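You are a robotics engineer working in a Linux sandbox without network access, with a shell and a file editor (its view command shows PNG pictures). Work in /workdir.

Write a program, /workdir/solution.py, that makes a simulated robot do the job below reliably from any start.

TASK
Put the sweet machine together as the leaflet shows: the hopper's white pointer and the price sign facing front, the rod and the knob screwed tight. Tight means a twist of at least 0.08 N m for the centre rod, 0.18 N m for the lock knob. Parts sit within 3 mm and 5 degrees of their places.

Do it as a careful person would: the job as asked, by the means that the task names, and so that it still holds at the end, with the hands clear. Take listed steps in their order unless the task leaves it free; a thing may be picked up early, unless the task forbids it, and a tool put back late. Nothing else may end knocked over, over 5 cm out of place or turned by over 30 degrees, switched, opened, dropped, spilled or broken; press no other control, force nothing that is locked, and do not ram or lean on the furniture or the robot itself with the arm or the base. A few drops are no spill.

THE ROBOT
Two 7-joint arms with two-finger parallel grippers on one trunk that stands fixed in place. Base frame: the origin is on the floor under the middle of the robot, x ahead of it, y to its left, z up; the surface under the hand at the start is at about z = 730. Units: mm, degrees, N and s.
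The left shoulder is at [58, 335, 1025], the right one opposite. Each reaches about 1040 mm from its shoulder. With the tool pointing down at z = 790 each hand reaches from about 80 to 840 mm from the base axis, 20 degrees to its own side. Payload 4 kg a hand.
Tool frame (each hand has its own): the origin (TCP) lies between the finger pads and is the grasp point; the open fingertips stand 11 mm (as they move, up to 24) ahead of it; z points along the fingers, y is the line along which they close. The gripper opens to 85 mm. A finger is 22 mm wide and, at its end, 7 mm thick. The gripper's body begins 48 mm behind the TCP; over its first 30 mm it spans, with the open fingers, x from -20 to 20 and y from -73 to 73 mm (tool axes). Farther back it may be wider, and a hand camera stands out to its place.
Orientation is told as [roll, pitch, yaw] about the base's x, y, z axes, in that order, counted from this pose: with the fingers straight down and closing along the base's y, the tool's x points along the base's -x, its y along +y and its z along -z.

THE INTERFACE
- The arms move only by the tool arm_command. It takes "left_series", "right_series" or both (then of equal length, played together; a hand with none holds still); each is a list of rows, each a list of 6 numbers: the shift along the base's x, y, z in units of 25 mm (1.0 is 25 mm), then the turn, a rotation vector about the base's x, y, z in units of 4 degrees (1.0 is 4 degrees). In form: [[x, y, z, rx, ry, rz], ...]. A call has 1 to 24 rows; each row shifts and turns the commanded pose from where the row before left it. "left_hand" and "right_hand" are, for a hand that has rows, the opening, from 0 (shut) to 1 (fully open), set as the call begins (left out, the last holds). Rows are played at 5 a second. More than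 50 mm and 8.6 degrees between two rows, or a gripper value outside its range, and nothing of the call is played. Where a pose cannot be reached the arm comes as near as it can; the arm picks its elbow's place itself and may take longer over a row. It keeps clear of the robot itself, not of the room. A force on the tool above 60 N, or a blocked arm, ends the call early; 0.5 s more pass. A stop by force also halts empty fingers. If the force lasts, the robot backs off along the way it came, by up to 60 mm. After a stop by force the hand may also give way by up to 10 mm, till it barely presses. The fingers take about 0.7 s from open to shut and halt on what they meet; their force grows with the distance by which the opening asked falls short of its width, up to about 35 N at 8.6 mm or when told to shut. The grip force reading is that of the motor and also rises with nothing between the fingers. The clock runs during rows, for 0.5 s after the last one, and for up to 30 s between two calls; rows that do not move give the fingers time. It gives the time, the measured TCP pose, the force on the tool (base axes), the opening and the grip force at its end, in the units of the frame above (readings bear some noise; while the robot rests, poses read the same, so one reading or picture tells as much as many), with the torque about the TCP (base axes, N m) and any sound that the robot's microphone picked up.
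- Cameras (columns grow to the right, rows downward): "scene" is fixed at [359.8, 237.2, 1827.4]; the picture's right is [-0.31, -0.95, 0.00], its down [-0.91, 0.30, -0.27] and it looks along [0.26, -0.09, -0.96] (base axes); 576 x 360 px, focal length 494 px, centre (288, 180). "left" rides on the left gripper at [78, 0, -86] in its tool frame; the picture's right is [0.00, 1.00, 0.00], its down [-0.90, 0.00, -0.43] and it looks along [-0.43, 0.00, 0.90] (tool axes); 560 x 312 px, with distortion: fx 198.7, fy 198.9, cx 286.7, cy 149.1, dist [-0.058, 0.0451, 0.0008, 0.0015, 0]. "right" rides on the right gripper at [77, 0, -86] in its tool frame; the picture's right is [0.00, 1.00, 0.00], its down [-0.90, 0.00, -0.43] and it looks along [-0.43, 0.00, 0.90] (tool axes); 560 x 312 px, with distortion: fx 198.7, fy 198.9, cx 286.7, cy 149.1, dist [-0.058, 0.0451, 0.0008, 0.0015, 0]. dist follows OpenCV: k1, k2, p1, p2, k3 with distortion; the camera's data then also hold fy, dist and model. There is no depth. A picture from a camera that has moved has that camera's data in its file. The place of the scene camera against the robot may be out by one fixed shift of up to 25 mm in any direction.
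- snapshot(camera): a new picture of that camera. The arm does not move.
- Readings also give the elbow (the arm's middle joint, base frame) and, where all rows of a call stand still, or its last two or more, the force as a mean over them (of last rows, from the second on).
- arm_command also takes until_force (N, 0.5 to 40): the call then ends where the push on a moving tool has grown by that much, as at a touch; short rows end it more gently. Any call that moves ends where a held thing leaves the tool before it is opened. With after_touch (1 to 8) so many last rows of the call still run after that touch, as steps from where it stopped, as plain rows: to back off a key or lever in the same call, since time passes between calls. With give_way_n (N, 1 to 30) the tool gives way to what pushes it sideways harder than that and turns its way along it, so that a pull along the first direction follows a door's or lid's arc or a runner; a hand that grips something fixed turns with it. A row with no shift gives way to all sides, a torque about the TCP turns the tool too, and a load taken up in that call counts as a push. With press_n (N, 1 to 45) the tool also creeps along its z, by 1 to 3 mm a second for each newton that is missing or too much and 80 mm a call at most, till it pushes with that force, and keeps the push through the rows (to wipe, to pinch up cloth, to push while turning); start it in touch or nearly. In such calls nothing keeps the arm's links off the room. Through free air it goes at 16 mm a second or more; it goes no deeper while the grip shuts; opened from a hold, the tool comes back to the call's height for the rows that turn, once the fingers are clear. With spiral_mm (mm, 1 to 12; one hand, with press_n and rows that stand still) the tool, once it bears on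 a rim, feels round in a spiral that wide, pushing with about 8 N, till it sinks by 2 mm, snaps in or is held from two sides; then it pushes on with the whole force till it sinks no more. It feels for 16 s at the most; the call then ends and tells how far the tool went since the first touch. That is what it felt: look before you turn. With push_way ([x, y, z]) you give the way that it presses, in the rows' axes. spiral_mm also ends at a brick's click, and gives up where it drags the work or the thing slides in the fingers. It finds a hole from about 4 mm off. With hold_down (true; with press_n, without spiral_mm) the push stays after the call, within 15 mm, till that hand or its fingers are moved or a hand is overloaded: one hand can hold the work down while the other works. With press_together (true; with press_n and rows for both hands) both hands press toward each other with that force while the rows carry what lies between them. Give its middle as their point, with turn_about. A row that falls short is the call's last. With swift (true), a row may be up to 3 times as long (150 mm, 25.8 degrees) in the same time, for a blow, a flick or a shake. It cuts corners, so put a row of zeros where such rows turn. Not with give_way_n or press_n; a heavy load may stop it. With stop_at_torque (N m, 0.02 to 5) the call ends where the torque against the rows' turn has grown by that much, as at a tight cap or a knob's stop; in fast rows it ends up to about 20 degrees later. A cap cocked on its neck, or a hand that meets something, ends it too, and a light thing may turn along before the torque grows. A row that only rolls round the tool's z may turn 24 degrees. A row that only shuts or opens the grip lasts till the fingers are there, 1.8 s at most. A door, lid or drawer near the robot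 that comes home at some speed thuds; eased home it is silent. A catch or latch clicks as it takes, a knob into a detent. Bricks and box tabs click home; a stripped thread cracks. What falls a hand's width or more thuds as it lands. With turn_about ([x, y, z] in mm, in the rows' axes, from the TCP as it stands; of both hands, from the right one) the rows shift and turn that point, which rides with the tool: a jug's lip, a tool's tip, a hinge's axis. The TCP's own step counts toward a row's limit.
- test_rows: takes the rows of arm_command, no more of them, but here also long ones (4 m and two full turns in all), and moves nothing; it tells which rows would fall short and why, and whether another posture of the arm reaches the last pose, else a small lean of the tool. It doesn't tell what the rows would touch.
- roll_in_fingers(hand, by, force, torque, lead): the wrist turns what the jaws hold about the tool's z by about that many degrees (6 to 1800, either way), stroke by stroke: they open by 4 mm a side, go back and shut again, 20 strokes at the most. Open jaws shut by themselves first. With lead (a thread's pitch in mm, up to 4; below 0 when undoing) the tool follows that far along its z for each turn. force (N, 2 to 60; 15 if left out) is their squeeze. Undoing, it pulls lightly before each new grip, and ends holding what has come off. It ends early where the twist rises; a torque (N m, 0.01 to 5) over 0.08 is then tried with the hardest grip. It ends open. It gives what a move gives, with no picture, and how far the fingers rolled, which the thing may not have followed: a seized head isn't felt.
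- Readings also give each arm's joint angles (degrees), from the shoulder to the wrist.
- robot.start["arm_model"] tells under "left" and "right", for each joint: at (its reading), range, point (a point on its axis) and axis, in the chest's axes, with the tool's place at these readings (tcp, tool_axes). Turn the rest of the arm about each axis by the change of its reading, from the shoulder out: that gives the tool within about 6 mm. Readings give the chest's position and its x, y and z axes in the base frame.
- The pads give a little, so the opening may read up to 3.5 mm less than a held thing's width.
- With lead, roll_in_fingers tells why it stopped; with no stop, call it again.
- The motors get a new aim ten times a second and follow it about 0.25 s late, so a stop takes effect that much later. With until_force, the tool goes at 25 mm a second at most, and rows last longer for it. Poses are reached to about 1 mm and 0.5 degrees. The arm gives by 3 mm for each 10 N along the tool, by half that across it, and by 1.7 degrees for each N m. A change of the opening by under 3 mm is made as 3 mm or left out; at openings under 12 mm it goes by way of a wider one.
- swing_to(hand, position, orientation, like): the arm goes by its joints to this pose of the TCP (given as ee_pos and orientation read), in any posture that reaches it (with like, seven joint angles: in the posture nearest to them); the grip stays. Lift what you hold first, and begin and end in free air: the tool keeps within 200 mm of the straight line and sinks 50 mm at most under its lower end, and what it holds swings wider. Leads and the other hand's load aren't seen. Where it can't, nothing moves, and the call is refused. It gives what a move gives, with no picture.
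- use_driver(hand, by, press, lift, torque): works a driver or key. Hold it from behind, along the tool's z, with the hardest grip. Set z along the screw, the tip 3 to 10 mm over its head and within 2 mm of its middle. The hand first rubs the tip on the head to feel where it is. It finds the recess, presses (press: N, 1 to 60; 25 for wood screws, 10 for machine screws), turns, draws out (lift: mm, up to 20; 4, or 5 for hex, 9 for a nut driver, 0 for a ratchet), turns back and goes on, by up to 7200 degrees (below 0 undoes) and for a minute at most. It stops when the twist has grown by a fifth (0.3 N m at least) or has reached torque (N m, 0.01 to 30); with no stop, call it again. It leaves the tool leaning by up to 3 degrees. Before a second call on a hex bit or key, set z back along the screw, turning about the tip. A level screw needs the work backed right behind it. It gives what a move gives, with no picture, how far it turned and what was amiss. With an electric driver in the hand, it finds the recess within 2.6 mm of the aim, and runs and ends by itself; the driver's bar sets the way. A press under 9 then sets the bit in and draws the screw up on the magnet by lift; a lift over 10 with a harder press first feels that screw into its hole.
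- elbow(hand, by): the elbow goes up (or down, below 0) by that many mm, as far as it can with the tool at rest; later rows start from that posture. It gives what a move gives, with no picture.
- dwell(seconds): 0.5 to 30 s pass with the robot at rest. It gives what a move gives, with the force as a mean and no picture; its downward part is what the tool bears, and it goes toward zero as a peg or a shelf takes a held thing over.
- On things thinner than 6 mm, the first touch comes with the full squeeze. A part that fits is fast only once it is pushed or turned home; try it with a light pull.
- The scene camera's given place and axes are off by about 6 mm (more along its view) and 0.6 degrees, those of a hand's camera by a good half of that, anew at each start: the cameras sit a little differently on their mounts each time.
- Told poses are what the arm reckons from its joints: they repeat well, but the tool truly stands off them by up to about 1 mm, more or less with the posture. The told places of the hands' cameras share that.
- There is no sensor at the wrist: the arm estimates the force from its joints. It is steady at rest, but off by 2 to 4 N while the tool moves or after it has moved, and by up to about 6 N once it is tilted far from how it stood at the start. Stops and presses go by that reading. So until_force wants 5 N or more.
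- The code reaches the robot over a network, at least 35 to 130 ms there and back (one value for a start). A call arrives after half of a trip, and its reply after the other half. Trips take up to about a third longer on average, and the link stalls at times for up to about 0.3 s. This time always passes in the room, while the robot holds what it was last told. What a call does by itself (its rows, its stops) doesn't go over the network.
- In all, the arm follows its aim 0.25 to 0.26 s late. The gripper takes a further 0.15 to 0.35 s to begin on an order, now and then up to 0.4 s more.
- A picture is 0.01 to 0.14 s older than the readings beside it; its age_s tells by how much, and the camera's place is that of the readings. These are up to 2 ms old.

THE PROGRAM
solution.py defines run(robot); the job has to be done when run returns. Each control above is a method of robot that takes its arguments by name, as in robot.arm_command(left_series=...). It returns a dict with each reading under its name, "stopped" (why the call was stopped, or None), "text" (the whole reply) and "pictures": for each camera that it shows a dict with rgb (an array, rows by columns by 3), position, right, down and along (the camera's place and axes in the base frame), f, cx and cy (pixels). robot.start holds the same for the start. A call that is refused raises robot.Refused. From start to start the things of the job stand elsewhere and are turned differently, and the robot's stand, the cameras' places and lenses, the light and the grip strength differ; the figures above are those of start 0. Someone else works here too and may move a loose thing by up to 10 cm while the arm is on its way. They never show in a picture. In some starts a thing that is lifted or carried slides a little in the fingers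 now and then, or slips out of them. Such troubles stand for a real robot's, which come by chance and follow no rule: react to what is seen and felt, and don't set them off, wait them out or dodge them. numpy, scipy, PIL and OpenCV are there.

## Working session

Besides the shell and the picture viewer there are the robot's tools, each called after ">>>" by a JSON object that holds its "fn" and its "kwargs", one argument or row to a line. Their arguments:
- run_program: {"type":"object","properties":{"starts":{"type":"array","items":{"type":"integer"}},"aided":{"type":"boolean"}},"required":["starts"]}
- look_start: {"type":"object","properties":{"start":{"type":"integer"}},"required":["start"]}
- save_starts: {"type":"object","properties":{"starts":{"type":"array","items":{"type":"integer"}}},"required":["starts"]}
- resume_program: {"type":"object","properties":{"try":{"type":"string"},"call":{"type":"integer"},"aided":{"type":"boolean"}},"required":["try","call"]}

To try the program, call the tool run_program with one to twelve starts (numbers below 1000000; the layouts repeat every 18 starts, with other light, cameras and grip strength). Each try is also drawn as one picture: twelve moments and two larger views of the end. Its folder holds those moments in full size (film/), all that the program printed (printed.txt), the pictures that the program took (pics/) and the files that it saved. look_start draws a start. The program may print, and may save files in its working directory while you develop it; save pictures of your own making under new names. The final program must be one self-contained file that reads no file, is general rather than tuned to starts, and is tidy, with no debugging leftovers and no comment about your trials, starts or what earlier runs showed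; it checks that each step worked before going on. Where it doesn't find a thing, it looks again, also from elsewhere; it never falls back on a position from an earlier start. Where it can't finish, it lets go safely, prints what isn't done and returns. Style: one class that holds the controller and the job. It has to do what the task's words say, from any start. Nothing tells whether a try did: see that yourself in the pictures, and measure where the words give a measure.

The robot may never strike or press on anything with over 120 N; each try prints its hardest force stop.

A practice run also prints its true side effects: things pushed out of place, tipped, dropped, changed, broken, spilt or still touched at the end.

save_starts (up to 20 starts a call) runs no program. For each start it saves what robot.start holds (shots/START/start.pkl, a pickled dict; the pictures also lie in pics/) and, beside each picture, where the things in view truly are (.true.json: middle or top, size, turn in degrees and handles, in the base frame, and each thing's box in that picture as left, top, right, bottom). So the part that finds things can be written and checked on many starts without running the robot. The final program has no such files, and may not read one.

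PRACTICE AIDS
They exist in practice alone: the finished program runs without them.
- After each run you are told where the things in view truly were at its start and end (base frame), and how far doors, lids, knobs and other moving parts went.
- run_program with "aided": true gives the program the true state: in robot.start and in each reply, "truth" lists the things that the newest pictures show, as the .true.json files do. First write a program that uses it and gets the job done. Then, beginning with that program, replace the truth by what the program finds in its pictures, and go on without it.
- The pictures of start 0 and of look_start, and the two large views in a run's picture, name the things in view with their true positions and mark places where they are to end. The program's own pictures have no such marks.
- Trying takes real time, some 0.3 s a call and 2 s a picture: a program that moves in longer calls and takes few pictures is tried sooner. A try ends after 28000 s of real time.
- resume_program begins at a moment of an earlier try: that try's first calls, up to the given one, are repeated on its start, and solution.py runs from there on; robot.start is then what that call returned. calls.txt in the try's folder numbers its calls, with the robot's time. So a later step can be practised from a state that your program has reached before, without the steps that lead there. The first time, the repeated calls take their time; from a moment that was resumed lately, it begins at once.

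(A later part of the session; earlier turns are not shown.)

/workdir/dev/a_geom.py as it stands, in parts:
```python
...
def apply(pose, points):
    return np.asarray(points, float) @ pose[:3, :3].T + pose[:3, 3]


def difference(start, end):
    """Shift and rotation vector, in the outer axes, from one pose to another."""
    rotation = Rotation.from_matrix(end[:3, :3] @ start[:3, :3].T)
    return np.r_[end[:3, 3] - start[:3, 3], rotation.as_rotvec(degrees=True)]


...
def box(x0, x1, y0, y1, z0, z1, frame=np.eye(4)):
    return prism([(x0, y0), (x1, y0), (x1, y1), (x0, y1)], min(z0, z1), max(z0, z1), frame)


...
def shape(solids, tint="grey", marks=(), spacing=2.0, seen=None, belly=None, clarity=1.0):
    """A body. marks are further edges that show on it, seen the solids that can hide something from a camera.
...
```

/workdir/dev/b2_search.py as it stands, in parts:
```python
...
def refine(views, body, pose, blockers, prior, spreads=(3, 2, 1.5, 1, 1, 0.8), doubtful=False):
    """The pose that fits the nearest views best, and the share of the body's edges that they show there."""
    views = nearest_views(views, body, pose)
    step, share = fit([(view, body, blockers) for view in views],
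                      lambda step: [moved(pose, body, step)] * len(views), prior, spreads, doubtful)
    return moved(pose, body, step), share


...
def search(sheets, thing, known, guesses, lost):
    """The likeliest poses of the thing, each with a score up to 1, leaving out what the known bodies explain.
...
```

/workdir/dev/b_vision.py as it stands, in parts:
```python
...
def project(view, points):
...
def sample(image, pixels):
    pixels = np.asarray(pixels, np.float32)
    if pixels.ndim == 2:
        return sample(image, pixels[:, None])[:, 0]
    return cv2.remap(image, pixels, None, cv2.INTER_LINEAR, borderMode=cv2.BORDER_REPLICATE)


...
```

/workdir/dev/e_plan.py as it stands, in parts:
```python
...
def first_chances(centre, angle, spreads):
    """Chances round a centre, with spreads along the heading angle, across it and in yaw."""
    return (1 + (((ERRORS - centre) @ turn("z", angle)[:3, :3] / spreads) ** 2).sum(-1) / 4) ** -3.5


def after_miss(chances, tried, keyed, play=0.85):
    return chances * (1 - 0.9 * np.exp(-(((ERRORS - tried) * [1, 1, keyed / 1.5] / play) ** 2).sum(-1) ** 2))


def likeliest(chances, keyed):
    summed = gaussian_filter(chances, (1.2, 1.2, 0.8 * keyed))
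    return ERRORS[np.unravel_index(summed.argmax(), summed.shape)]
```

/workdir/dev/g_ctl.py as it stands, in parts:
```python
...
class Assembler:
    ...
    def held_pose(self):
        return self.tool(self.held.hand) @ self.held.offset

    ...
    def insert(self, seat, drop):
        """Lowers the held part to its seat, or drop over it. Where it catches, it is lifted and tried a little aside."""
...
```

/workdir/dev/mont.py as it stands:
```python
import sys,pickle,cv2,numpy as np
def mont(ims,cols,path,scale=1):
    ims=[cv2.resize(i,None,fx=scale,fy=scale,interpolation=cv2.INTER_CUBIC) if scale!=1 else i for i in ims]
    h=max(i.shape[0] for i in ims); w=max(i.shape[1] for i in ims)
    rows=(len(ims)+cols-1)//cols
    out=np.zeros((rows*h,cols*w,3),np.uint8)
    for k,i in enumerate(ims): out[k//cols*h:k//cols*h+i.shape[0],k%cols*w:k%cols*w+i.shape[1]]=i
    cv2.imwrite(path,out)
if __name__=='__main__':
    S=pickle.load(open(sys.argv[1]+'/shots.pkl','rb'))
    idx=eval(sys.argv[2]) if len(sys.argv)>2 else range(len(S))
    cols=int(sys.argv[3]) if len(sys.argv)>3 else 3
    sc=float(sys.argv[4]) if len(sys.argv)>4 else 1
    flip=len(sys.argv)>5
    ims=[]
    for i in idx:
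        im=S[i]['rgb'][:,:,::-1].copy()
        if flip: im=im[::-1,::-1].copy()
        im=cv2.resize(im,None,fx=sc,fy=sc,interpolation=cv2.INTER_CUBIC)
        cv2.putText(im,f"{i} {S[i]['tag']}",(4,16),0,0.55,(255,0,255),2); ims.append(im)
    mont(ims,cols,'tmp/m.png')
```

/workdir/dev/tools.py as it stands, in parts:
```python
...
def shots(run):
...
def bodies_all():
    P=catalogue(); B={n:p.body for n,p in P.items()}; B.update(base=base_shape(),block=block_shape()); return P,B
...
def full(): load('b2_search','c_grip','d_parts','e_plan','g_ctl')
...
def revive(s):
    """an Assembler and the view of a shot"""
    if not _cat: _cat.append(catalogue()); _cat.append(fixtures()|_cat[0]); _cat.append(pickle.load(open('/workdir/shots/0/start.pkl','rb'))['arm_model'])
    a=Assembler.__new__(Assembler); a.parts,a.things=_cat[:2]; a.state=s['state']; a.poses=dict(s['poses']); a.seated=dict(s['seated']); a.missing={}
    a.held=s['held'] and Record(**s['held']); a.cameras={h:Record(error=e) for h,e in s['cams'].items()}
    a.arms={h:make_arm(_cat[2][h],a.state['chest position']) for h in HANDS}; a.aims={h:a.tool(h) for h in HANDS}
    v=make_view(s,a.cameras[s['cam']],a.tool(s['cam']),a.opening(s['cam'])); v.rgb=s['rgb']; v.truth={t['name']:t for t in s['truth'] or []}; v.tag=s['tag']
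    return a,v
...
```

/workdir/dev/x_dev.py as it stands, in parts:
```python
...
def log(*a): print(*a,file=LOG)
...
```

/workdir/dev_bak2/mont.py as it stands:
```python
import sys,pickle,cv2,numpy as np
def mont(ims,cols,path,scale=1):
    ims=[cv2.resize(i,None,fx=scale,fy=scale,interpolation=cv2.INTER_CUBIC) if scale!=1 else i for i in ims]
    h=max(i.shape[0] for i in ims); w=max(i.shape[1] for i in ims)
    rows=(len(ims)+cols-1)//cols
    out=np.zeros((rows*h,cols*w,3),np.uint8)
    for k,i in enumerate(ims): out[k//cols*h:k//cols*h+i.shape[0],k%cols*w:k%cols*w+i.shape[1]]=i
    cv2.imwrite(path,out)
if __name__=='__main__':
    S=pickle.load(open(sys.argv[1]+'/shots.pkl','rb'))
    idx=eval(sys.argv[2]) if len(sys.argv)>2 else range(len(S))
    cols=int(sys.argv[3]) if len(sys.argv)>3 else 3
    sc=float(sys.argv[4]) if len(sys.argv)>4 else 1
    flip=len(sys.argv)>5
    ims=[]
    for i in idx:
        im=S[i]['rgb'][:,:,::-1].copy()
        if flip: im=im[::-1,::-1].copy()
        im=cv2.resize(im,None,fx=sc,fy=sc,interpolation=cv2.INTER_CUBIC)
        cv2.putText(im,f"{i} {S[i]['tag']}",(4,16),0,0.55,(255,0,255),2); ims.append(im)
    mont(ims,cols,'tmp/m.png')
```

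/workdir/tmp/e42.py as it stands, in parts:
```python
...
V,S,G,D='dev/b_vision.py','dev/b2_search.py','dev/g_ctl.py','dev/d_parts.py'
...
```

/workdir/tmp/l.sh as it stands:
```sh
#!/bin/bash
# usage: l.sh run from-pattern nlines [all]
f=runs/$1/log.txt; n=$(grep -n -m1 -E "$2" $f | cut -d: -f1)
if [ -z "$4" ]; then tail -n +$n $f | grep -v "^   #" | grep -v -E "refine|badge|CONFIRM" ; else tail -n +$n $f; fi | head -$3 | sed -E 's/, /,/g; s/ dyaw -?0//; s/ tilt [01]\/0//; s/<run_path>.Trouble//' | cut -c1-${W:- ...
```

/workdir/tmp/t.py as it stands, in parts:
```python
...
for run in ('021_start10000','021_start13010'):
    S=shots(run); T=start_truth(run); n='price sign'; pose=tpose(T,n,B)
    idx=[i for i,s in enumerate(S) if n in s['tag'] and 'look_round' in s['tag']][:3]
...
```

View /workdir/tmp/o.png

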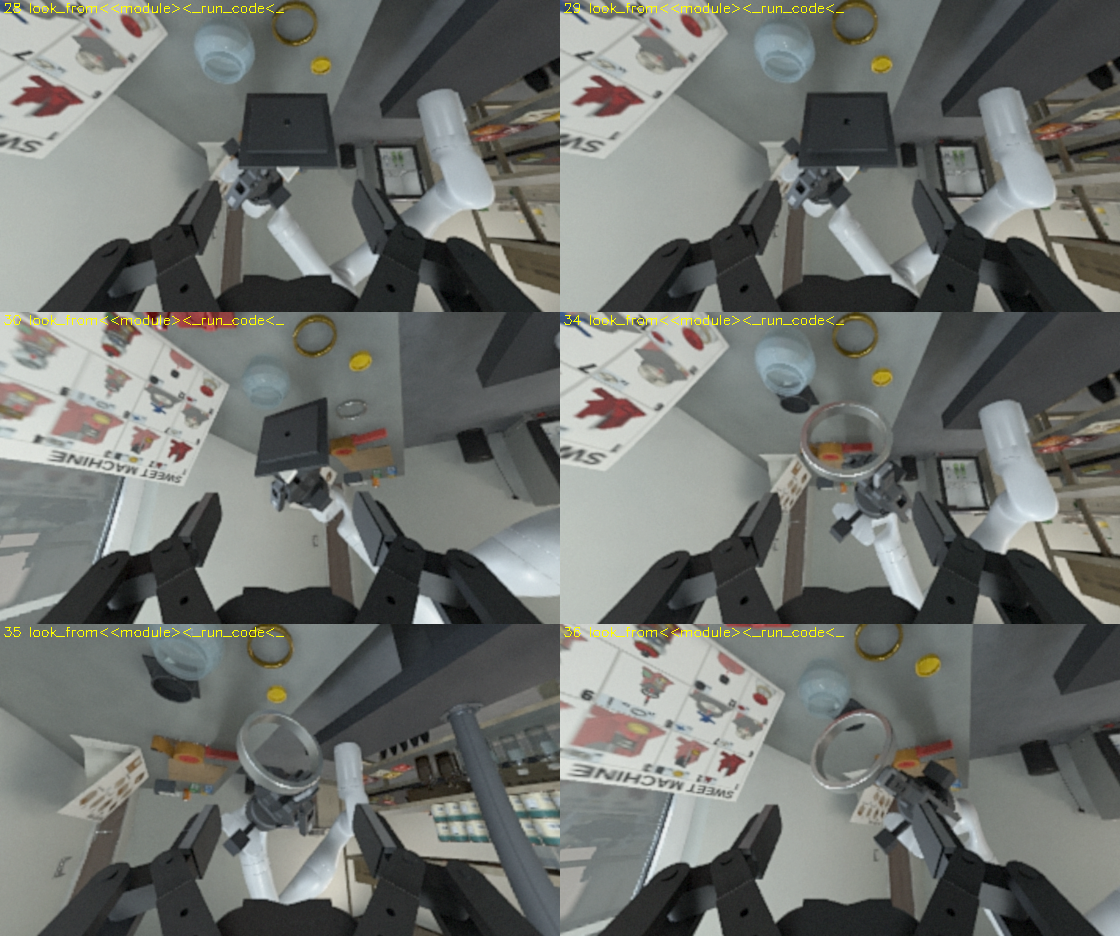

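```bash
cd /workdir; export OMP_NUM_THREADS=1; cat dev/tools.py | sed -n 1,82p; cat > tmp/un.py <<'E'
import sys; sys.path.insert(0,'dev'); import tools; tools.full(); from tools import *
P,B=bodies_all(); S=shots('026_start31'); ims=[]
V=[]
for i in (28,29,30):
    a,v=revive(S[i]); V.append(v)
pose=a.held_pose()
body=shape([box(-49.8, 49.8, -49.8, 49.8, 6.5, 11.8)],'dark')
pose,sh=refine(V,body,pose,(),(3,3,3,3,3,3),(4,3,2,1.5,1,1,.8)); print(sh,difference(a.held_pose(),pose))
for v in (V[0],V[2]):
    g=np.arange(-70,70,0.25); pts=np.stack(np.meshgrid(g,g,[0.3]),-1)[:,:,0]
    im=sample(np.float32(v.rgb),project(v,apply(pose,pts)))
    im=np.uint8(np.clip((im-10)*3.5,0,255))[:,:,::-1].copy()
    for t in range(-60,61,10):
        k=int((t+70)*4); cv2.line(im,(k,276),(k,284),(0,255,255),1); cv2.line(im,(276,k),(284,k),(0,255,255),1)
    ims.append(im)
cv2.imwrite('tmp/o.png',np.hstack(ims))
E
python tmp/un.py
```

```text
import pickle,sys,os
sys.path.insert(0,'/workdir/dev')
from mont import mont
def load(*names):
    for n in names: exec(compile(open(f'/workdir/dev/{n}.py').read(),n,'exec'),globals())
load('a_geom','b_vision')
def tool_pose(state,h):
    T=shift(*state[h+'_ee_pos']); T[:3,:3]=Rotation.from_euler('xyz',state[h+'_orientation'],degrees=True).as_matrix(); return T@DOWN
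def shots(run):
    S=[]
    import glob
    for path in sorted(glob.glob(f'/workdir/runs/{run}/shots*.pkl')):
      with open(path,'rb') as f:
        while True:
            try: x=pickle.load(f)
            except EOFError: break
            S+=x if isinstance(x,list) else [x]
    return S
def views(run,cams=None,only=None):
    S=shots(run)
    cams=cams if cams is not None else {h:Record(error=np.zeros(7)) for h in('left','right','scene')}
    V=[]
    for s in S:
        if only and not s['tag'].startswith(only): continue
        v=make_view(s,cams[s['cam']],tool_pose(s['state'],s['cam']),s['state'][s['cam']+'_opening']); v.tag=s['tag']; v.rgb=s['rgb']; v.truth={t['name']:t for t in s['truth'] or []}; v.hand=s['cam']; v.state=s['state']; v.shot=s
        if s['cam']!='scene':
            v.tool=tool_pose(s['state'],s['cam']); v.opening=s['state'][s['cam']+'_opening']
            if 'gripper_shape' in globals(): v.gripper=gripper_shape(round(v.opening))
        V.append(v)
    return V,cams
def overlay(v,items,sc=4,pad=12,crop=True,gamma=0.75,size=None):
    px=[project(v,apply(p,visible_edges(v,b,p,bl)[0])) for b,p,bl in items]
    allp=np.vstack(px)
    im=(255*(v.rgb[:,:,::-1]/255.)**gamma).astype(np.uint8)
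    lo=np.zeros(2,int); hi=np.array(im.shape[1::-1])
    if crop and len(allp):
        lo=np.maximum(allp.min(0)-pad,0).astype(int); hi=np.minimum(allp.max(0)+pad,hi).astype(int)
    if size: sc=size/(hi-lo).max()
    im=cv2.resize(im[lo[1]:hi[1],lo[0]:hi[0]],None,fx=sc,fy=sc,interpolation=cv2.INTER_CUBIC)
    cols=[(0,255,0),(255,0,255),(255,255,0),(0,165,255),(255,0,0),(0,0,255)]
    for k,P in enumerate(px):
        for p in ((P-lo+0.5)*sc-0.5): cv2.circle(im,(int(p[0]*8),int(p[1]*8)),8,cols[k%6],-1,cv2.LINE_AA,3)
    return im
def ortho(v,T,xr,yr,res=4,grid=10,gamma=0.75):
    X,Y=np.meshgrid(np.arange(xr[0],xr[1],1/res),np.arange(yr[1],yr[0],-1/res))
    px=project(v,apply(T,np.stack([X,Y,0*X],-1))).astype('f4')
    im=cv2.remap(v.rgb[:,:,::-1].copy(),px,None,cv2.INTER_CUBIC)
    im=(255*(np.clip(im,0,255)/255)**gamma).astype(np.uint8)
    if grid:
        for x in range(int(np.ceil(xr[0]/grid))*grid,int(xr[1]),grid):
            cv2.putText(im,str(x),(int((x-xr[0])*res)-8,10),0,0.33,(255,0,0),1)
            for y in range(int(np.ceil(yr[0]/grid))*grid,int(yr[1]),grid):
                cv2.drawMarker(im,(int((x-xr[0])*res),int((yr[1]-y)*res)),(0,255,0),cv2.MARKER_CROSS,5)
        for y in range(int(np.ceil(yr[0]/grid))*grid,int(yr[1]),grid): cv2.putText(im,str(y),(0,int((yr[1]-y)*res)+4),0,0.33,(255,0,0),1)
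    return im
RUNS16=[f'016_start{s}' for s in (0,2,3,4,5,7,8,9,11,13,16,17)]
def bodies_all():
    P=catalogue(); B={n:p.body for n,p in P.items()}; B.update(base=base_shape(),block=block_shape()); return P,B
TN={'base':'sweet machine base','block':'parts block'}
def tpose(truth,n,B):
    t=truth[TN.get(n,n)]; b=B[n]; tilt=t['tilt']
    if n=='chute plate' and tilt==90: tilt=-90
    if n=='chute plate' and tilt==38: tilt=40.3
    return shift(*t['centre'])@turn('z',t['yaw'])@turn('x',tilt)@shift(*-{'base':np.array([30.7,-25.4,75])}.get(n,b.middle))
def start_truth(run):
    import json
    s=int(run.split('start')[1])%18; T={}
    for c in ['scene','left','right']:
        for t in json.load(open(f'/workdir/shots/{s}/pics/000_{c}.true.json'))['things']: T[t['name']]=t
    return T
np.set_printoptions(suppress=True,precision=2,linewidth=170); cv2.setNumThreads(1)
def full(): load('b2_search','c_grip','d_parts','e_plan','g_ctl')
_cat=[]
def revive(s):
    """an Assembler and the view of a shot"""
    if not _cat: _cat.append(catalogue()); _cat.append(fixtures()|_cat[0]); _cat.append(pickle.load(open('/workdir/shots/0/start.pkl','rb'))['arm_model'])
    a=Assembler.__new__(Assembler); a.parts,a.things=_cat[:2]; a.state=s['state']; a.poses=dict(s['poses']); a.seated=dict(s['seated']); a.missing={}
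    a.held=s['held'] and Record(**s['held']); a.cameras={h:Record(error=e) for h,e in s['cams'].items()}
    a.arms={h:make_arm(_cat[2][h],a.state['chest position']) for h in HANDS}; a.aims={h:a.tool(h) for h in HANDS}
    v=make_view(s,a.cameras[s['cam']],a.tool(s['cam']),a.opening(s['cam'])); v.rgb=s['rgb']; v.truth={t['name']:t for t in s['truth'] or []}; v.tag=s['tag']
    return a,v
def label(im,t): cv2.putText(im,t,(3,12),0,0.45,(0,255,255),1); return im
0.749714185387351 [ 0.02  1.93 -0.51  0.54 -0.05 -0.54]
```

View /workdir/tmp/o.png

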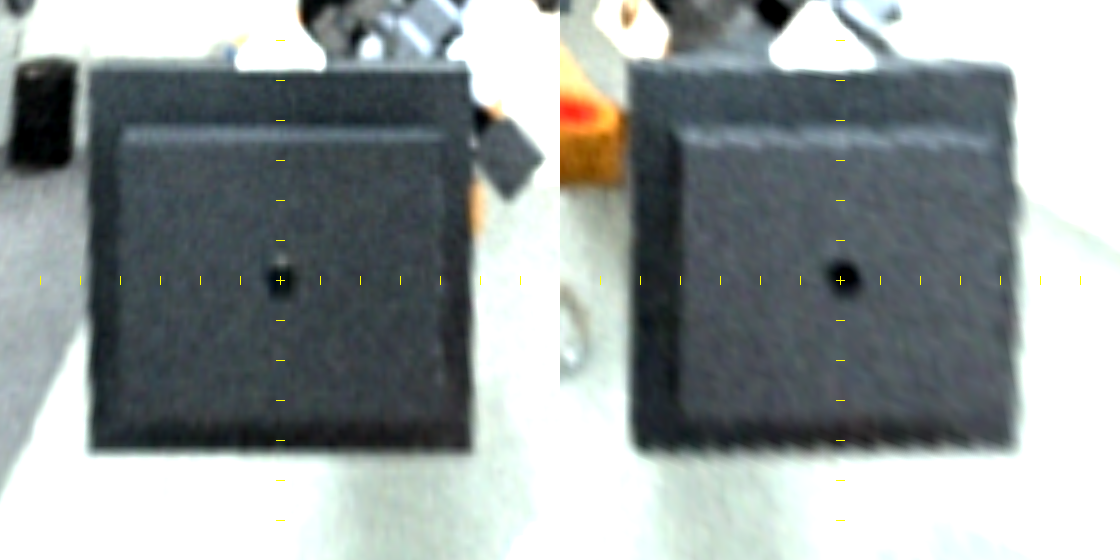

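```bash
cd /workdir; f=runs/025_start32/log.txt; n=$(grep -n -m1 "PLAN hopper" $f | cut -d: -f1); grep -B6 -m1 "DECIDE hopper" $f | grep -v "^   #" | cut -c1-170; tail -n +$n $f | grep -v "^   #" | grep -v -E "refine|CONFIRM<|MACHINE|LOWER" | sed -E 's/, /,/g; s/<run_path>.Trouble//' | cut -c1-170 | head -75 | awk '/badge/{printf "%s ",$2; next}{print}'
```

```text
  CAND block [(0.62, [508, -412, 743], 0), (0.33, [449, -413, 743], 0), (0.22, [459, -413, 743], 0), (0.18, [503, -412, 743], 1)]
DECIDE block True err [-0.1, 0.7, 0.7] dyaw 0 tilt 0/0
    badge 0.19
    badge -0.06
    badge -0.07
    badge -0.07
DECIDE hopper True err [-0.4, -0.0, 0.5] dyaw 0 tilt 0/0
PLAN hopper left legs 1  w 5.4 call 441
  PIC 92 left take<<module> hopper
0.15 -0.06 -0.04 -0.06   CONFIRM hopper err [0.1,-0.6,0.5] dyaw 0 tilt 0/0
  PIC 93 left take<<module> hopper
0.15 -0.06 -0.06 -0.06   CONFIRM hopper err [0.0,-0.6,0.5] dyaw 0 tilt 0/0
  PIC 94 left look_aside<measure_held<insert<put_in hopper
  PIC 95 left measure_held<insert<put_in hopper
  MEASURE hopper 0.70 step [0.5,-0.1,0.1,0.1,0.4,-0.1] err [-0.2,-0.5,-0.1] dyaw -0 tilt 0/1 | seen off [1.0,1.2,76.5,0.3,0.1,0.0] TRUE off [0.7,0.5,76.6] yaw 0 tilt 1
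  PIC 96 left measure_held<insert<put_in hopper
  MEASURE hopper 0.74 step [-0.2,-0.0,0.3,-0.1,-0.1,0.1] err [-0.4,0.2,0.3] dyaw -0 tilt 0/1 | seen off [-0.4,-0.7,8.6,-0.0,0.1,0.2] TRUE off [-0.3,-0.5,8.6] yaw 0 tilt 1
  PIC 97 left measure_held<insert<put_in hopper
  PIC 98 right look_from<measure_held<insert<put_in hopper
  MEASURE hopper 0.72 step [-1.0,-0.0,0.8,0.1,2.3,0.1] err [-0.5,0.1,0.2] dyaw -0 tilt 2/3 | seen off [-0.1,-0.7,7.6,1.8,0.2,1.4] TRUE off [-0.3,-0.5,7.6] yaw 1 tilt 3
0.00 0.15 -0.07 0.00 TROUBLE : it is the other way round
  PIC 99 left review_grip<put_down hopper
  REVIEW [-0.2,-0.1,-0.5,-0.1,1.0,0.1] err [4.5,8.2,0.6] dyaw 90 tilt 1/1
PLAN hopper left legs 1  w 5.4 call 537
  PIC 100 left take<<module> hopper
-0.06 -0.06 -0.06 0.15 TROUBLE : it is the other way round
  PIC 101 left look_round<relocate<next_step hopper
  PIC 102 left look_round<relocate<next_step hopper
  PIC 103 left look_round<relocate<next_step hopper
  CAND hopper [(0.58,[634,262,750],0),(0.58,[634,262,750],0),(0.51,[631,275,750],0),(0.5,[639,270,750],0)]
0.18 -0.07 -0.06 -0.07 DECIDE hopper True err [-0.2,0.3,0.5] dyaw 0 tilt 0/0
PLAN hopper left legs 1  w 5.4 call 555
  PIC 104 left take<<module> hopper
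0.15 -0.06 -0.06 -0.06   CONFIRM hopper err [0.0,0.3,0.5] dyaw -0 tilt 0/0
  PIC 105 left take<<module> hopper
TROUBLE : it is not where it was
  PIC 106 left look_round<relocate<next_step hopper
  PIC 107 left look_round<relocate<next_step hopper
  PIC 108 left look_round<relocate<next_step hopper
  CAND hopper [(0.51,[612,188,750],0),(0.44,[609,202,750],0),(0.43,[617,197,750],0),(0.43,[604,193,750],0)]
0.17 -0.07 -0.05 -0.07 DECIDE hopper True err [-0.2,-0.3,0.5] dyaw -0 tilt 0/0
PLAN hopper left legs 1  w 5.4 call 577
  PIC 109 left take<<module> hopper
0.15 -0.06 -0.06 -0.06   CONFIRM hopper err [0.2,-0.7,0.5] dyaw -0 tilt 0/0
  PIC 110 left take<<module> hopper
0.15 -0.06 -0.07 -0.06   CONFIRM hopper err [0.1,-0.6,0.7] dyaw -0 tilt 0/0
```

```bash
cd /workdir; f=runs/025_start32/log.txt; grep -E "price sign|TROUBLE" $f | grep -v -E "^   #|CONFIRM<" | sed -E 's/, /,/g; s/<run_path>.Trouble//; s/price sign//' | cut -c1-180 | head -70
```

```text
  CAND  [(0.5,[528,-412,768],0),(0.48,[528,-412,768],0),(0.48,[528,-411,768],0),(0.31,[641,-740,731],90)]
  PIC 26 right look_round<decide<survey 
  PIC 27 right look_round<decide<survey 
  PIC 28 right look_round<decide<survey 
  CAND  [(0.91,[528,-412,768],0),(0.46,[528,-401,768],0),(0.44,[528,-423,768],1),(0.16,[528,-382,768],0)]
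DECIDE  True err [-0.5,-0.1,0.1] dyaw -0 tilt 0/0
PLAN  right legs 1  w 3 call 222
  PIC 51 right take<<module> 
  CONFIRM  err [-0.5,1.1,0.2] dyaw -1 tilt 0/0
  PIC 52 right take<<module> 
  CONFIRM  err [-0.6,0.5,0.2] dyaw -0 tilt 0/0
  PIC 53 right look_aside<measure_held<insert<put_in 
  PIC 54 right measure_held<insert<put_in 
  PIC 55 left look_from<measure_held<insert<put_in 
  MEASURE  0.63 step [0.1,-0.1,-0.8,-0.2,0.0,-0.3] err [0.1,0.1,0.3] dyaw 0 tilt 0/0 | seen off [0.4,-0.1,28.1,0.4,-0.1,0.2] TRUE off [1.4,-0.4,28.0] yaw 0 tilt 0
  LOWER  left 0.3 tried [-0.5,-0.1,0.3,-0.0,0.0,0.1] F [0.6,0.3,0.6]
  PIC 56 right measure_held<insert<put_in 
  MEASURE  0.65 step [0.3,0.1,-0.2,-0.0,0.2,-0.4] err [0.5,-0.1,0.9] dyaw 0 tilt 0/0 | seen off [-0.6,-0.2,0.4,0.1,0.3,0.5] TRUE off [0.4,-0.4,0.0] yaw 0 tilt 0
  PIC 57 right check<put_in 
  PIC 58 right look_from<check<put_in 
  MEASURE  0.61 step [0.1,-2.3,-0.3,0.9,0.1,0.2] err [-0.2,0.5,0.1] dyaw 0 tilt 1/3 | seen off [-0.1,-2.9,0.1,0.9,0.1,0.2] TRUE off [0.4,-2.4,0.0] yaw 0 tilt 3
  PIC 59 right look_from<check<put_in 
  PIC 60 right look_from<check<put_in 
  PIC 61 right look_from<check<put_in 
  MEASURE  0.64 step [0.5,-1.8,-0.7,1.6,0.1,0.2] err [-0.9,0.3,-0.7] dyaw 0 tilt 2/3 | seen off [0.6,-2.7,-0.7,1.6,0.1,0.2] TRUE off [0.4,-2.4,0.0] yaw 0 tilt 3
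CHECK  False TRUE off [0.4,-2.4,0.0] yaw 0 tilt 3
TROUBLE : it does not sit right
PLAN  left legs 1  w 3 call 276
  PIC 62 left take<<module> 
  CONFIRM  err [-0.9,0.3,-0.7] dyaw -1 tilt 2/3
  PIC 63 left take<<module> 
  CONFIRM  err [-0.7,0.2,-0.7] dyaw -0 tilt 2/3
TROUBLE : it slipped from the fingers
  PIC 64 right look_round<relocate<next_step 
  PIC 65 right look_round<relocate<next_step 
  PIC 66 right look_round<relocate<next_step 
  CAND  [(0.2,[519,-100,774],1),(0.2,[519,-100,774],1),(0.19,[518,-100,771],1),(0.19,[518,-100,771],1)]
  PIC 67 right look_round<decide<relocate<next_step 
  PIC 68 right look_round<decide<relocate<next_step 
  PIC 69 right look_round<decide<relocate<next_step 
  CAND  [(0.49,[519,-101,768],2),(0.49,[519,-101,768],2),(0.47,[519,-101,769],2),(0.47,[519,-101,769],2)]
DECIDE  True err [-0.9,0.7,-0.2] dyaw -0 tilt 2/3
PLAN  left legs 1  w 3 call 314
  PIC 70 left take<<module> 
  CONFIRM  err [-0.5,0.6,-0.2] dyaw 0 tilt 2/3
  PIC 71 left take<<module> 
  CONFIRM  err [-0.3,0.5,-0.2] dyaw 0 tilt 2/3
  PIC 72 left look_aside<measure_held<insert<put_in 
  PIC 73 left measure_held<insert<put_in 
  PIC 74 right look_from<measure_held<insert<put_in 
  MEASURE  0.76 step [-0.1,-0.0,-1.0,-0.5,-0.4,-0.3] err [-0.9,-0.6,1.0] dyaw 0 tilt 1/0 | seen off [-0.3,0.5,27.8,0.5,-0.2,0.6] TRUE off [-0.6,-0.4,27.0] yaw 0 tilt 0
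  LOWER  left 0.9 tried [-0.4,0.5,0.9,-0.0,0.0,0.1] F [-0.7,-0.2,1.8]
  PIC 75 left measure_held<insert<put_in 
  MEASURE  0.45 step [0.3,0.0,0.2,-0.3,-0.1,-0.1] err [0.4,-0.8,0.9] dyaw 1 tilt 0/1 | seen off [-0.5,0.4,0.5,0.3,-0.0,0.1] TRUE off [0.4,-0.4,0.0] yaw -1 tilt 1
  PIC 76 left check<put_in 
  PIC 77 left look_from<check<put_in 
  MEASURE  0.62 step [-0.1,1.3,0.1,-2.0,0.2,0.6] err [-0.2,-0.8,0.4] dyaw 0 tilt 2/4 | seen off [-0.1,2.5,-0.1,-2.0,0.2,0.7] TRUE off [0.4,1.6,0.0] yaw 0 tilt 4
CHECK  True TRUE off [0.4,1.6,0.0] yaw 0 tilt 4
TROUBLE : it is the other way round
TROUBLE : it is the other way round
TROUBLE : it is not where it was
TROUBLE : it slipped from the fingers
  MEASURE  0.53 step [0.2,2.0,1.1,-1.8,-0.3,0.2] err [-0.8,-1.3,0.9] dyaw -0 tilt 2/6 | seen off [0.6,2.7,1.3,-1.8,-0.3,0.6] TRUE off [0.4,1.6,0.0] yaw 0 tilt 6
  MEASURE  0.56 step [0.6,1.6,1.1,-2.4,0.0,-0.2] err [-0.8,-1.4,0.7] dyaw -1 tilt 2/6 | seen off [0.6,2.9,1.1,-2.4,0.0,-0.2] TRUE off [0.4,1.6,0.0] yaw 0 tilt 6
CHECK  False TRUE off [0.4,1.6,0.0] yaw 0 tilt 6
PLAN  left legs 1  w 3 call 1264
  PIC 185 left take<recheck 
  CONFIRM  err [-0.9,0.2,0.7] dyaw -2 tilt 3/6
  PIC 186 left take<recheck 
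  CONFIRM  err [-0.9,0.3,0.7] dyaw -2 tilt 4/6
```

```bash
cd /workdir; for d in runs/01[789]* runs/02*; do r=$(grep "CHECK price" $d/log.txt 2>/dev/null | sed -E 's/CHECK price sign //; s/TRUE off //; s/, /,/g' | tr '\n' '|'); [ -n "$r" ] && echo "${d#runs/} $r"; done; f=runs/025_start32/log.txt; grep -E "price sign|TROUBLE" $f | grep -v -E "^   #|CONFIRM<|PIC" | sed -E 's/, /,/g; s/price sign//' | cut -c1-180 | tail -6;  W=220 tmp/l.sh 025_start32 "LOWER price" 12 all
```

```text
017_start0 True [0.8,-0.6,0.0] yaw 0 tilt 0|
017_start2 False [0.6,1.6,0.0] yaw 0 tilt 6|True [0.5,-2.4,0.0] yaw 0 tilt 5|
017_start4 True [0.2,0.5,0.0] yaw 0 tilt 1|
018_start0 True [0.8,-0.6,0.0] yaw -1 tilt 0|
018_start2 True [0.5,-2.4,0.0] yaw 0 tilt 4|
018_start3 True [2.3,-0.4,0.0] yaw 1 tilt 0|
018_start5 True [-1.2,-0.4,0.0] yaw 0 tilt 0|
019_start1 True [-0.1,-1.4,0.0] yaw -1 tilt 1|True [0.3,0.6,0.0] yaw 0 tilt 0|
019_start5 True [-0.2,0.6,0.0] yaw 0 tilt 1|
019_start9 True [1.7,-1.5,0.0] yaw 0 tilt 1|True [0.8,-0.5,0.0] yaw 0 tilt 0|
020_start7 True [1.4,-1.5,0.0] yaw 0 tilt 4|
023_start20 True [0.5,-1.4,0.0] yaw 0 tilt 1|True [1.0,-0.4,0.0] yaw 0 tilt 0|
023_start21 True [2.3,-0.4,0.0] yaw -1 tilt 0|True [1.3,-0.4,0.0] yaw -1 tilt 0|
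023_start24 True [0.3,-0.5,0.0] yaw -1 tilt 0|True [0.7,0.5,0.0] yaw 0 tilt 0|
023_start25 True [0.1,1.4,0.0] yaw 0 tilt 1|True [-0.8,0.3,0.0] yaw 0 tilt 0|
024_start22 True [0.3,-0.5,0.0] yaw 1 tilt 0|True [0.3,-0.5,0.0] yaw 0 tilt 0|
024_start23 True [0.8,-0.4,0.0] yaw -1 tilt 0|True [-0.2,-0.5,0.0] yaw -1 tilt 0|
024_start27 False [2.8,-0.6,5.0] yaw 0 tilt 15|True [1.8,-0.5,0.0] yaw 0 tilt 0|True [1.8,-0.5,0.0] yaw 0 tilt 0|
024_start38 True [-1.5,-1.3,0.0] yaw -1 tilt 1|True [-0.4,-0.4,0.0] yaw -1 tilt 0|
025_start26 True [0.8,-0.5,0.0] yaw 0 tilt 1|True [0.8,-0.5,0.0] yaw 0 tilt 0|
025_start28 True [0.8,-0.5,0.0] yaw 1 tilt 0|True [0.9,-1.5,0.0] yaw 0 tilt 0|
025_start29 True [1.4,-0.4,0.0] yaw 0 tilt 0|True [0.4,-0.4,0.0] yaw 0 tilt 0|
025_start30 True [2.3,0.6,0.0] yaw -1 tilt 1|True [1.5,-0.6,0.0] yaw -1 tilt 0|
025_start31 True [0.5,-0.6,0.0] yaw 0 tilt 0|True [-0.6,1.5,0.0] yaw 0 tilt 6|
025_start32 False [0.4,-2.4,0.0] yaw 0 tilt 3|True [0.4,1.6,0.0] yaw 0 tilt 4|False [0.4,1.6,0.0] yaw 0 tilt 6|True [-0.2,0.6,0.0] yaw -1 tilt 0|
  LOWER  left 12.1 tried [0.7,0.6,12.1,0.0,-0.1,0.2] F [-2.0,-0.2,1.1]
  LOWER  left 12.1 tried [-1.3,1.1,12.1,0.0,0.0,-0.3] F [-1.7,-0.4,0.4]
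  LOWER  left 0.0 tried [-1.7,-0.8,0.0,-0.1,0.0,0.2] F [-1.7,0.7,1.3]
  MEASURE  0.71 step [-0.3,-0.1,-0.0,-0.1,-0.1,-0.2] err [2.0,1.2,-0.4] dyaw 2 tilt 0/0 | seen off [-1.8,-0.7,-0.1,0.0,0.1,0.4] TRUE off [-0.2,0.6,0.0] yaw -1 tilt 0
  MEASURE  0.60 step [0.0,-0.4,0.5,-0.2,-0.1,-0.7] err [0.2,0.9,0.2] dyaw 0 tilt 0/0 | seen off [-0.3,-0.4,0.3,-0.2,-0.1,-0.8] TRUE off [-0.2,0.6,0.0] yaw -1 tilt 0
CHECK  True TRUE off [-0.2,0.6,0.0] yaw -1 tilt 0
  LOWER price sign left 0.3 tried [-0.5,-0.1,0.3,-0.0,0.0,0.1] F [0.6,0.3,0.6]
  PIC 56 right measure_held<insert<put_in price sign
  MACHINE 0.65 err [-0.6,0.0,0.4]
  MEASURE price sign 0.65 step [0.3,0.1,-0.2,-0.0,0.2,-0.4] err [0.5,-0.1,0.9] | seen off [-0.6,-0.2,0.4,0.1,0.3,0.5] TRUE off [0.4,-0.4,0.0] yaw 0 tilt 0
   #254 t=488.9 r arm_c n=1 {'right_hand': 0.27} -> [517.5,-104.1,807.6] F[0.9,0.3,0.6] M[-0.08,0.13,0.05] o=22.8 q=[28,38,0,102,9,30,-36]  
   #255 t=491.2 r arm_c n=8 {'until_force': 15} -> [517.2,-103.9,847.3] F[0.6,0.5,-1.8] M[-0.05,0.11,0.09] o=22.8 q=[28,34,-1,100,8,36,-35]  
  PIC 57 right check<put_in price sign
   #258 t=496.3 r arm_c n=15  -> [520.2,-102.0,874.9] F[0.6,0.2,1.2] M[0.06,0.12,0.12] o=22.8 q=[19,42,-22,80,25,67,41]  
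   #259 t=498.1 r arm_c n=1 {'right_hand': 1.0} -> [520.1,-102.0,875.0] F[0.6,0.1,1.2] M[0.07,0.12,0.11] o=85.1 q=[19,42,-22,80,25,67,41]  
  PIC 58 right look_from<check<put_in price sign
  MACHINE 0.68 err [-0.8,-0.0,-0.0]
  MACHINE 0.65 err [-1.0,0.4,0.1]
```

```bash
cd /workdir; for d in runs/02[345]*; do grep -E "CHECK price|MEASURE price" $d/log.txt | grep -B1 "CHECK price" | grep MEASURE | sed -E "s/.*sign (0...).*seen off/${d#runs/} \1/; s/, /,/g"; done; cat tmp/mc.py tmp/reg.py
```

```text
023_start20 0.73 [0.5,-0.9,-0.8,0.7,0.4,0.1] TRUE off [0.5,-1.4,0.0] yaw 0 tilt 1
023_start20 0.73 [0.6,-0.3,-0.5,-0.2,0.2,0.2] TRUE off [1.0,-0.4,0.0] yaw 0 tilt 0
023_start21 0.71 [0.5,-0.9,-2.1,0.4,0.5,-1.3] TRUE off [2.3,-0.4,0.0] yaw -1 tilt 0
023_start21 0.65 [0.6,-1.0,-0.5,0.3,0.1,0.3] TRUE off [1.3,-0.4,0.0] yaw -1 tilt 0
023_start24 0.70 [-0.1,0.1,0.1,-0.5,-0.0,-0.3] TRUE off [0.3,-0.5,0.0] yaw -1 tilt 0
023_start24 0.66 [-0.2,-0.2,-0.8,0.1,-0.3,-0.1] TRUE off [0.7,0.5,0.0] yaw 0 tilt 0
023_start25 0.68 [-0.4,0.2,-2.2,-0.8,0.0,-0.7] TRUE off [0.1,1.4,0.0] yaw 0 tilt 1
023_start25 0.66 [-0.7,-0.5,-0.6,0.4,0.0,0.0] TRUE off [-0.8,0.3,0.0] yaw 0 tilt 0
024_start22 0.68 [-1.2,-0.1,-0.9,0.4,-0.3,-0.2] TRUE off [0.3,-0.5,0.0] yaw 1 tilt 0
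024_start22 0.69 [-1.5,-0.9,-0.9,0.3,-0.8,0.0] TRUE off [0.3,-0.5,0.0] yaw 0 tilt 0
024_start23 0.73 [-0.1,-0.0,0.0,0.5,0.0,-0.5] TRUE off [0.8,-0.4,0.0] yaw -1 tilt 0
024_start23 0.65 [0.2,-0.1,-1.7,0.4,0.1,-0.0] TRUE off [-0.2,-0.5,0.0] yaw -1 tilt 0
024_start27 0.70 [3.2,-0.1,4.1,0.2,10.2,0.1] TRUE off [2.8,-0.6,5.0] yaw 0 tilt 15
024_start27 0.74 [0.4,0.1,-0.1,0.1,0.0,0.4] TRUE off [1.8,-0.5,0.0] yaw 0 tilt 0
024_start27 0.69 [0.9,-0.2,-1.6,0.4,0.6,-0.1] TRUE off [1.8,-0.5,0.0] yaw 0 tilt 0
024_start38 0.75 [-0.7,-0.4,0.1,0.2,-0.4,-0.7] TRUE off [-1.5,-1.3,0.0] yaw -1 tilt 1
024_start38 0.67 [-1.0,-0.4,-0.5,-0.1,-0.1,-0.3] TRUE off [-0.4,-0.4,0.0] yaw -1 tilt 0
025_start26 0.73 [0.1,-0.3,-0.5,0.9,-0.1,-0.8] TRUE off [0.8,-0.5,0.0] yaw 0 tilt 1
025_start26 0.61 [0.5,0.2,-0.2,-0.3,0.1,0.0] TRUE off [0.8,-0.5,0.0] yaw 0 tilt 0
025_start28 0.70 [-0.2,0.1,-0.3,0.8,-0.0,0.5] TRUE off [0.8,-0.5,0.0] yaw 1 tilt 0
025_start28 0.63 [0.3,0.2,0.0,-0.2,-0.3,0.1] TRUE off [0.9,-1.5,0.0] yaw 0 tilt 0
025_start29 0.68 [0.0,-0.3,-0.5,0.4,-0.0,0.1] TRUE off [1.4,-0.4,0.0] yaw 0 tilt 0
025_start29 0.60 [0.7,-0.6,0.0,-0.4,0.3,-0.4] TRUE off [0.4,-0.4,0.0] yaw 0 tilt 0
025_start30 0.72 [0.5,0.5,-0.4,-0.3,0.3,-0.8] TRUE off [2.3,0.6,0.0] yaw -1 tilt 1
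025_start30 0.68 [1.0,-0.1,0.4,-0.6,0.7,0.3] TRUE off [1.5,-0.6,0.0] yaw -1 tilt 0
025_start31 0.65 [-0.2,-0.1,0.2,-0.0,0.6,-0.6] TRUE off [0.5,-0.6,0.0] yaw 0 tilt 0
025_start31 0.63 [0.3,2.1,0.4,-1.9,0.5,-0.4] TRUE off [-0.6,1.5,0.0] yaw 0 tilt 6
025_start32 0.64 [0.6,-2.7,-0.7,1.6,0.1,0.2] TRUE off [0.4,-2.4,0.0] yaw 0 tilt 3
025_start32 0.62 [-0.1,2.5,-0.1,-2.0,0.2,0.7] TRUE off [0.4,1.6,0.0] yaw 0 tilt 4
025_start32 0.56 [0.6,2.9,1.1,-2.4,0.0,-0.2] TRUE off [0.4,1.6,0.0] yaw 0 tilt 6
025_start32 0.60 [-0.3,-0.4,0.3,-0.2,-0.1,-0.8] TRUE off [-0.2,0.6,0.0] yaw -1 tilt 0
"""replay check: mc.py RUN name ids..."""
import sys; sys.path.insert(0,'dev'); import tools; tools.full(); from tools import *
src=open("dev/b2_search.py").read().replace("        doubts.append(","        print('   ',np.round(step+start,1),round(share,3),np.round(tallies[-1]).ravel())\n        doubts.append(")
exec(src,vars(tools))
P,B=bodies_all(); S=shots(sys.argv[1]); name=sys.argv[2]; ids=list(map(int,sys.argv[3:]))
a,own=revive(S[ids[0]]); a.poses.pop(name,None)
views=[revive(S[i])[1] for i in ids]
for v,i in zip(views,ids): v.camera=a.cameras[S[i]['cam']]
e=a.poses['base']@P[name].seat
pose,share=a.measure(name,e,views,e,(1,1,2,2,2,2),MISFITS)
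ims=[]
for v in views:
    im=overlay(v,[(B[name],e,a.placed(name)),(B[name],pose,a.placed(name))],size=370,pad=20)
    o=np.zeros((372,372,3),np.uint8); o[:im.shape[0],:im.shape[1]]=im[:372,:372]; ims.append(o)
cv2.imwrite('tmp/o.png',np.hstack(ims))
for v in views[:]:
    v.rgb=np.uint8(np.clip((v.green-60)*4,0,255)); im=overlay(v,[(B[name],pose,a.placed(name))],size=370,pad=20)
    o=np.zeros((372,372,3),np.uint8); o[:im.shape[0],:im.shape[1]]=im[:372,:372]; ims.append(o)
cv2.imwrite('tmp/o.png',np.hstack(ims))
"""regression of measure_held (h) and check (c) on saved shots: reg.py MODE RUNGLOB..."""
import sys,glob,os; sys.path.insert(0,'dev'); import tools; tools.full(); from tools import *
P,B=bodies_all(); mode=sys.argv[1]; res=[]
for d in sorted(x for g in sys.argv[2:] for x in glob.glob('runs/'+g)):
    run=os.path.basename(d); S=shots(run); T={}
    tag=lambda i: S[i]['tag'] if 0<=i<len(S) else ''
    for i,s in enumerate(S):
        T.update({t['name']:t for t in s['truth'] or []})
        def V(k,a):
            v=revive(S[k])[1]; v.camera=a.cameras[S[k]['cam']]; return v
        if mode=='h' and tag(i).startswith('measure_held') and tag(i-1).startswith('look_aside'):
            a,own=revive(s); name=a.held.name; 
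            if os.environ.get('ONLY') and name not in os.environ['ONLY']: continue
            if name not in {t['name'] for t in s['truth'] or []}: continue
            a.held.grasp=Record(pose=inverse(a.held.offset))
            helper=[V(i+1,a)] if tag(i+1).startswith('look_from<measure_held') else []
            a.look_aside=lambda h:V(i-1,a); a.look=lambda h:own; a.look_from=lambda *x,**k:list(helper); a.mind_badge=lambda *x:None
            before=a.held.offset; note=''
            try: a.measure_held(True,P[name].slim)
            except Trouble as e: note=str(e)
            pose=a.held_pose(); t=T[name]
            if 'sweet machine base' not in T: continue
            err=apply(pose,B[name].middle)-t['centre']; tilt=np.degrees(np.arccos(np.clip(pose[2,2],-1,1))); dy=wrap(heading(pose[:2,0])-t['yaw'],max(P[name].period,1e-3)) if P[name].period>1 else 0
            bad=np.abs(err).max()>2.6 or abs(tilt-t['tilt'])>3 or abs(dy)>2.5
            res.append((norm(err),abs(tilt-t['tilt']),bad))
            if bad or note: print(run[:3],run[9:],i,name[:9],'H'*len(helper),'step',np.round(difference(np.eye(4),a.held.offset@inverse(before)),1),'err',np.round(err,1),f"{dy:.0f} {tilt:.0f}/{t['tilt']}",note,flush=True)
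        if mode=='c' and tag(i).startswith('check<') and tag(i+1).startswith('look_from<check'):
            a,own=revive(s); name=next((n for n in P if tag(i).endswith(n)),None)
            if 'recheck' in tag(i) or name is None or (os.environ.get('ONLY') and name not in os.environ['ONLY']): continue
            more=[]; k=i+1
            while tag(k).startswith('look_from<check'): more.append(V(k,a)); k+=1
            count=len(more); T.update({t['name']:t for t in S[i+1]['truth'] or []}); a.working=s['cam']; a.missing={name:None}; a.poses.pop(name,None)
            a.look=lambda h:own; calls=[]
            def lf(*x,**k): calls.append(1); return [more.pop(0)] if more else []
            a.look_from=lf; ok=True
            b=T['sweet machine base']; Bp=shift(*b['centre'])@turn('z',b['yaw'])@shift(-30.7,25.4,-75); t=T[name]
            off=apply(inverse(Bp@P[name].seat),t['centre'])-B[name].middle
            seat=P[name].seat@turn('z',min(P[name].turns,key=lambda x:abs(wrap(t['yaw']-b['yaw']-x))))
            try: a.check(name,seat)
            except Trouble as e: ok=False
            good=norm(off)<3.2 and t['tilt']<5; res.append((len(calls)>1,not ok,ok!=good))
            if ok!=good or len(calls)>1: print(run[:3],run[9:],i,name[:9],'views',count,'asked',len(calls),'ok',ok,'true',np.round(off,1),t['tilt'],flush=True)
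print(len(res),np.mean(res,0),np.sum(res,0))
```

```bash
cd /workdir; export OMP_NUM_THREADS=1; cat > tmp/pk.py <<'E'
import sys,re; sys.path.insert(0,'dev'); import tools; tools.full(); from tools import *
L=[l for l in open('runs/025_start31/log.txt') if 'LOWER hopper' in l][1:14]
ch=None
for l in L:
    t=np.array(eval(re.search(r'tried (\[.*?\])',l).group(1)))[[0,1,5]]
    if ch is None: ch=first_chances(t*[.7,.7,0],0,(.5,.5,.7))
    else: print(likeliest(ch,True),t)
    ch=after_miss(ch,t,True,0.6)
E
python tmp/pk.py; n=$(grep -n "LOWER hopper" runs/025_start31/log.txt | sed -n 8p | cut -d: -f1); sed -n "$n,$((n+16))p" runs/025_start31/log.txt | cut -c1-200
```

```text
[ 0.6 -0.3  0. ] [-0.   0.   0.2]
[ 0.6 -0.6  0. ] [ 0.4 -0.1  0.1]
[ 0.6 -0.6  0. ] [ 1.4 -0.4  0.2]
[ 0.6 -0.9  0. ] [ 0.6 -0.3 -0.1]
[ 0.6 -0.9  0.5] [ 0.  -0.5  0.3]
[ 0.6 -0.9  0.5] [0.4 0.2 0.4]
[ 0.6 -0.9 -0.5] [ 0.9 -0.2  0.5]
[ 0.6 -0.9 -0.5] [ 0.3 -0.1 -0.2]
[ 0.6 -1.2  0. ] [ 0.4 -0.1 -0.2]
[ 0.6 -1.2  0. ] [ 0.1 -0.4 -0.2]
[ 0.6 -1.2  0. ] [ 0.4 -0.4  0. ]
[ 0.6 -1.2  0. ] [ 1.  -0.   0.4]
  LOWER hopper left 7.4 tried [0.4, 0.2, 7.5, 0.3, -0.0, 0.4] F [-0.8, -0.7, -1.8]
   #420 t=736.6 l arm_c n=1  -> [606.3, -91.3, 875.2] F[-0.9, 0.4, -1.0] M[-0.12, 0.04, -0.12] o=5.6 q=[34, 59, -22, 44, 28, 75, 113]  
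   #421 t=737.4 l arm_c n=1 {'until_force': 12} -> [606.0, -91.5, 875.2] F[-1.4, -0.4, -1.0] M[0.01, 0.12, -0.1] o=5.6 q=[34, 59, -22, 43, 28, 75, 112]  
   #423 t=739.2 l arm_c n=1 {'until_force': 12} -> [605.8, -91.2, 873.9] F[-1.3, -3.5, -1.4] M[-0.14, 0.09, -0.02] o=5.6 q=[34, 59, -22, 44, 28, 75, 113]  
   #425 t=743.0 l arm_c n=14 {'until_force': 6} -> [605.7, -90.9, 870.4] F[-1.5, -2.3, -0.5] M[0.01, 0.03, 0.1] o=5.6 q=[33, 59, -22, 44, 28, 74, 113] stopped in row 10 (left hand): the force on the t
  LOWER hopper left 6.8 tried [0.9, -0.2, 6.8, 0.1, 0.1, 0.5] F [-1.9, -2.7, -0.7]
   #427 t=744.9 l arm_c n=1  -> [605.0, -90.9, 872.3] F[-1.3, -2.8, -2.7] M[-0.1, 0.27, -0.03] o=5.6 q=[34, 59, -22, 44, 28, 75, 112]  
   #428 t=745.7 l arm_c n=1 {'until_force': 12} -> [605.8, -91.1, 872.8] F[-2.8, -2.7, -2.0] M[-0.16, 0.11, -0.06] o=5.6 q=[34, 60, -22, 43, 28, 75, 113]  
   #430 t=747.5 l arm_c n=1 {'until_force': 12} -> [605.6, -90.7, 872.8] F[-2.4, -4.9, -3.3] M[-0.12, 0.15, -0.05] o=5.6 q=[33, 59, -22, 44, 28, 74, 113]  
   #432 t=750.8 l arm_c n=13 {'until_force': 6} -> [606.4, -90.9, 870.7] F[-1.1, -0.6, -1.1] M[-0.12, 0.22, 0.06] o=5.6 q=[33, 59, -22, 45, 28, 74, 113] stopped in row 8 (left hand): the force on the 
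  LOWER hopper left 7.2 tried [0.3, -0.1, 7.4, 0.5, 0.1, -0.2] F [-0.9, -0.2, -1.3]
   #434 t=752.7 l arm_c n=1  -> [606.4, -91.1, 873.8] F[-1.2, -0.2, -2.2] M[0.01, 0.01, -0.07] o=5.6 q=[33, 59, -22, 44, 28, 74, 113]  
   #435 t=753.5 l arm_c n=1 {'until_force': 12} -> [606.1, -91.4, 873.9] F[-1.7, -1.0, -1.3] M[-0.02, 0.21, -0.05] o=5.6 q=[34, 59, -22, 44, 28, 74, 113]  
   #437 t=755.4 l arm_c n=1 {'until_force': 12} -> [606.3, -91.3, 874.1] F[-1.4, -2.3, -1.4] M[-0.15, 0.16, -0.04] o=5.6 q=[34, 59, -22, 44, 28, 75, 113]  
   #439 t=758.7 l arm_c n=14 {'until_force': 6} -> [606.5, -91.1, 870.3] F[-2.4, -1.6, -0.1] M[-0.17, 0.04, 0.05] o=5.6 q=[34, 59, -22, 45, 28, 74, 113] stopped in row 8 (left hand): the force on the 
  LOWER hopper left 6.5 tried [0.4, -0.1, 6.7, 0.2, 0.2, -0.2] F [-1.7, -2.9, -0.7]
   #441 t=760.6 l arm_c n=1  -> [605.4, -90.5, 872.8] F[-2.1, -2.5, -1.8] M[-0.16, 0.08, -0.23] o=5.6 q=[33, 59, -22, 44, 28, 74, 113]  
```

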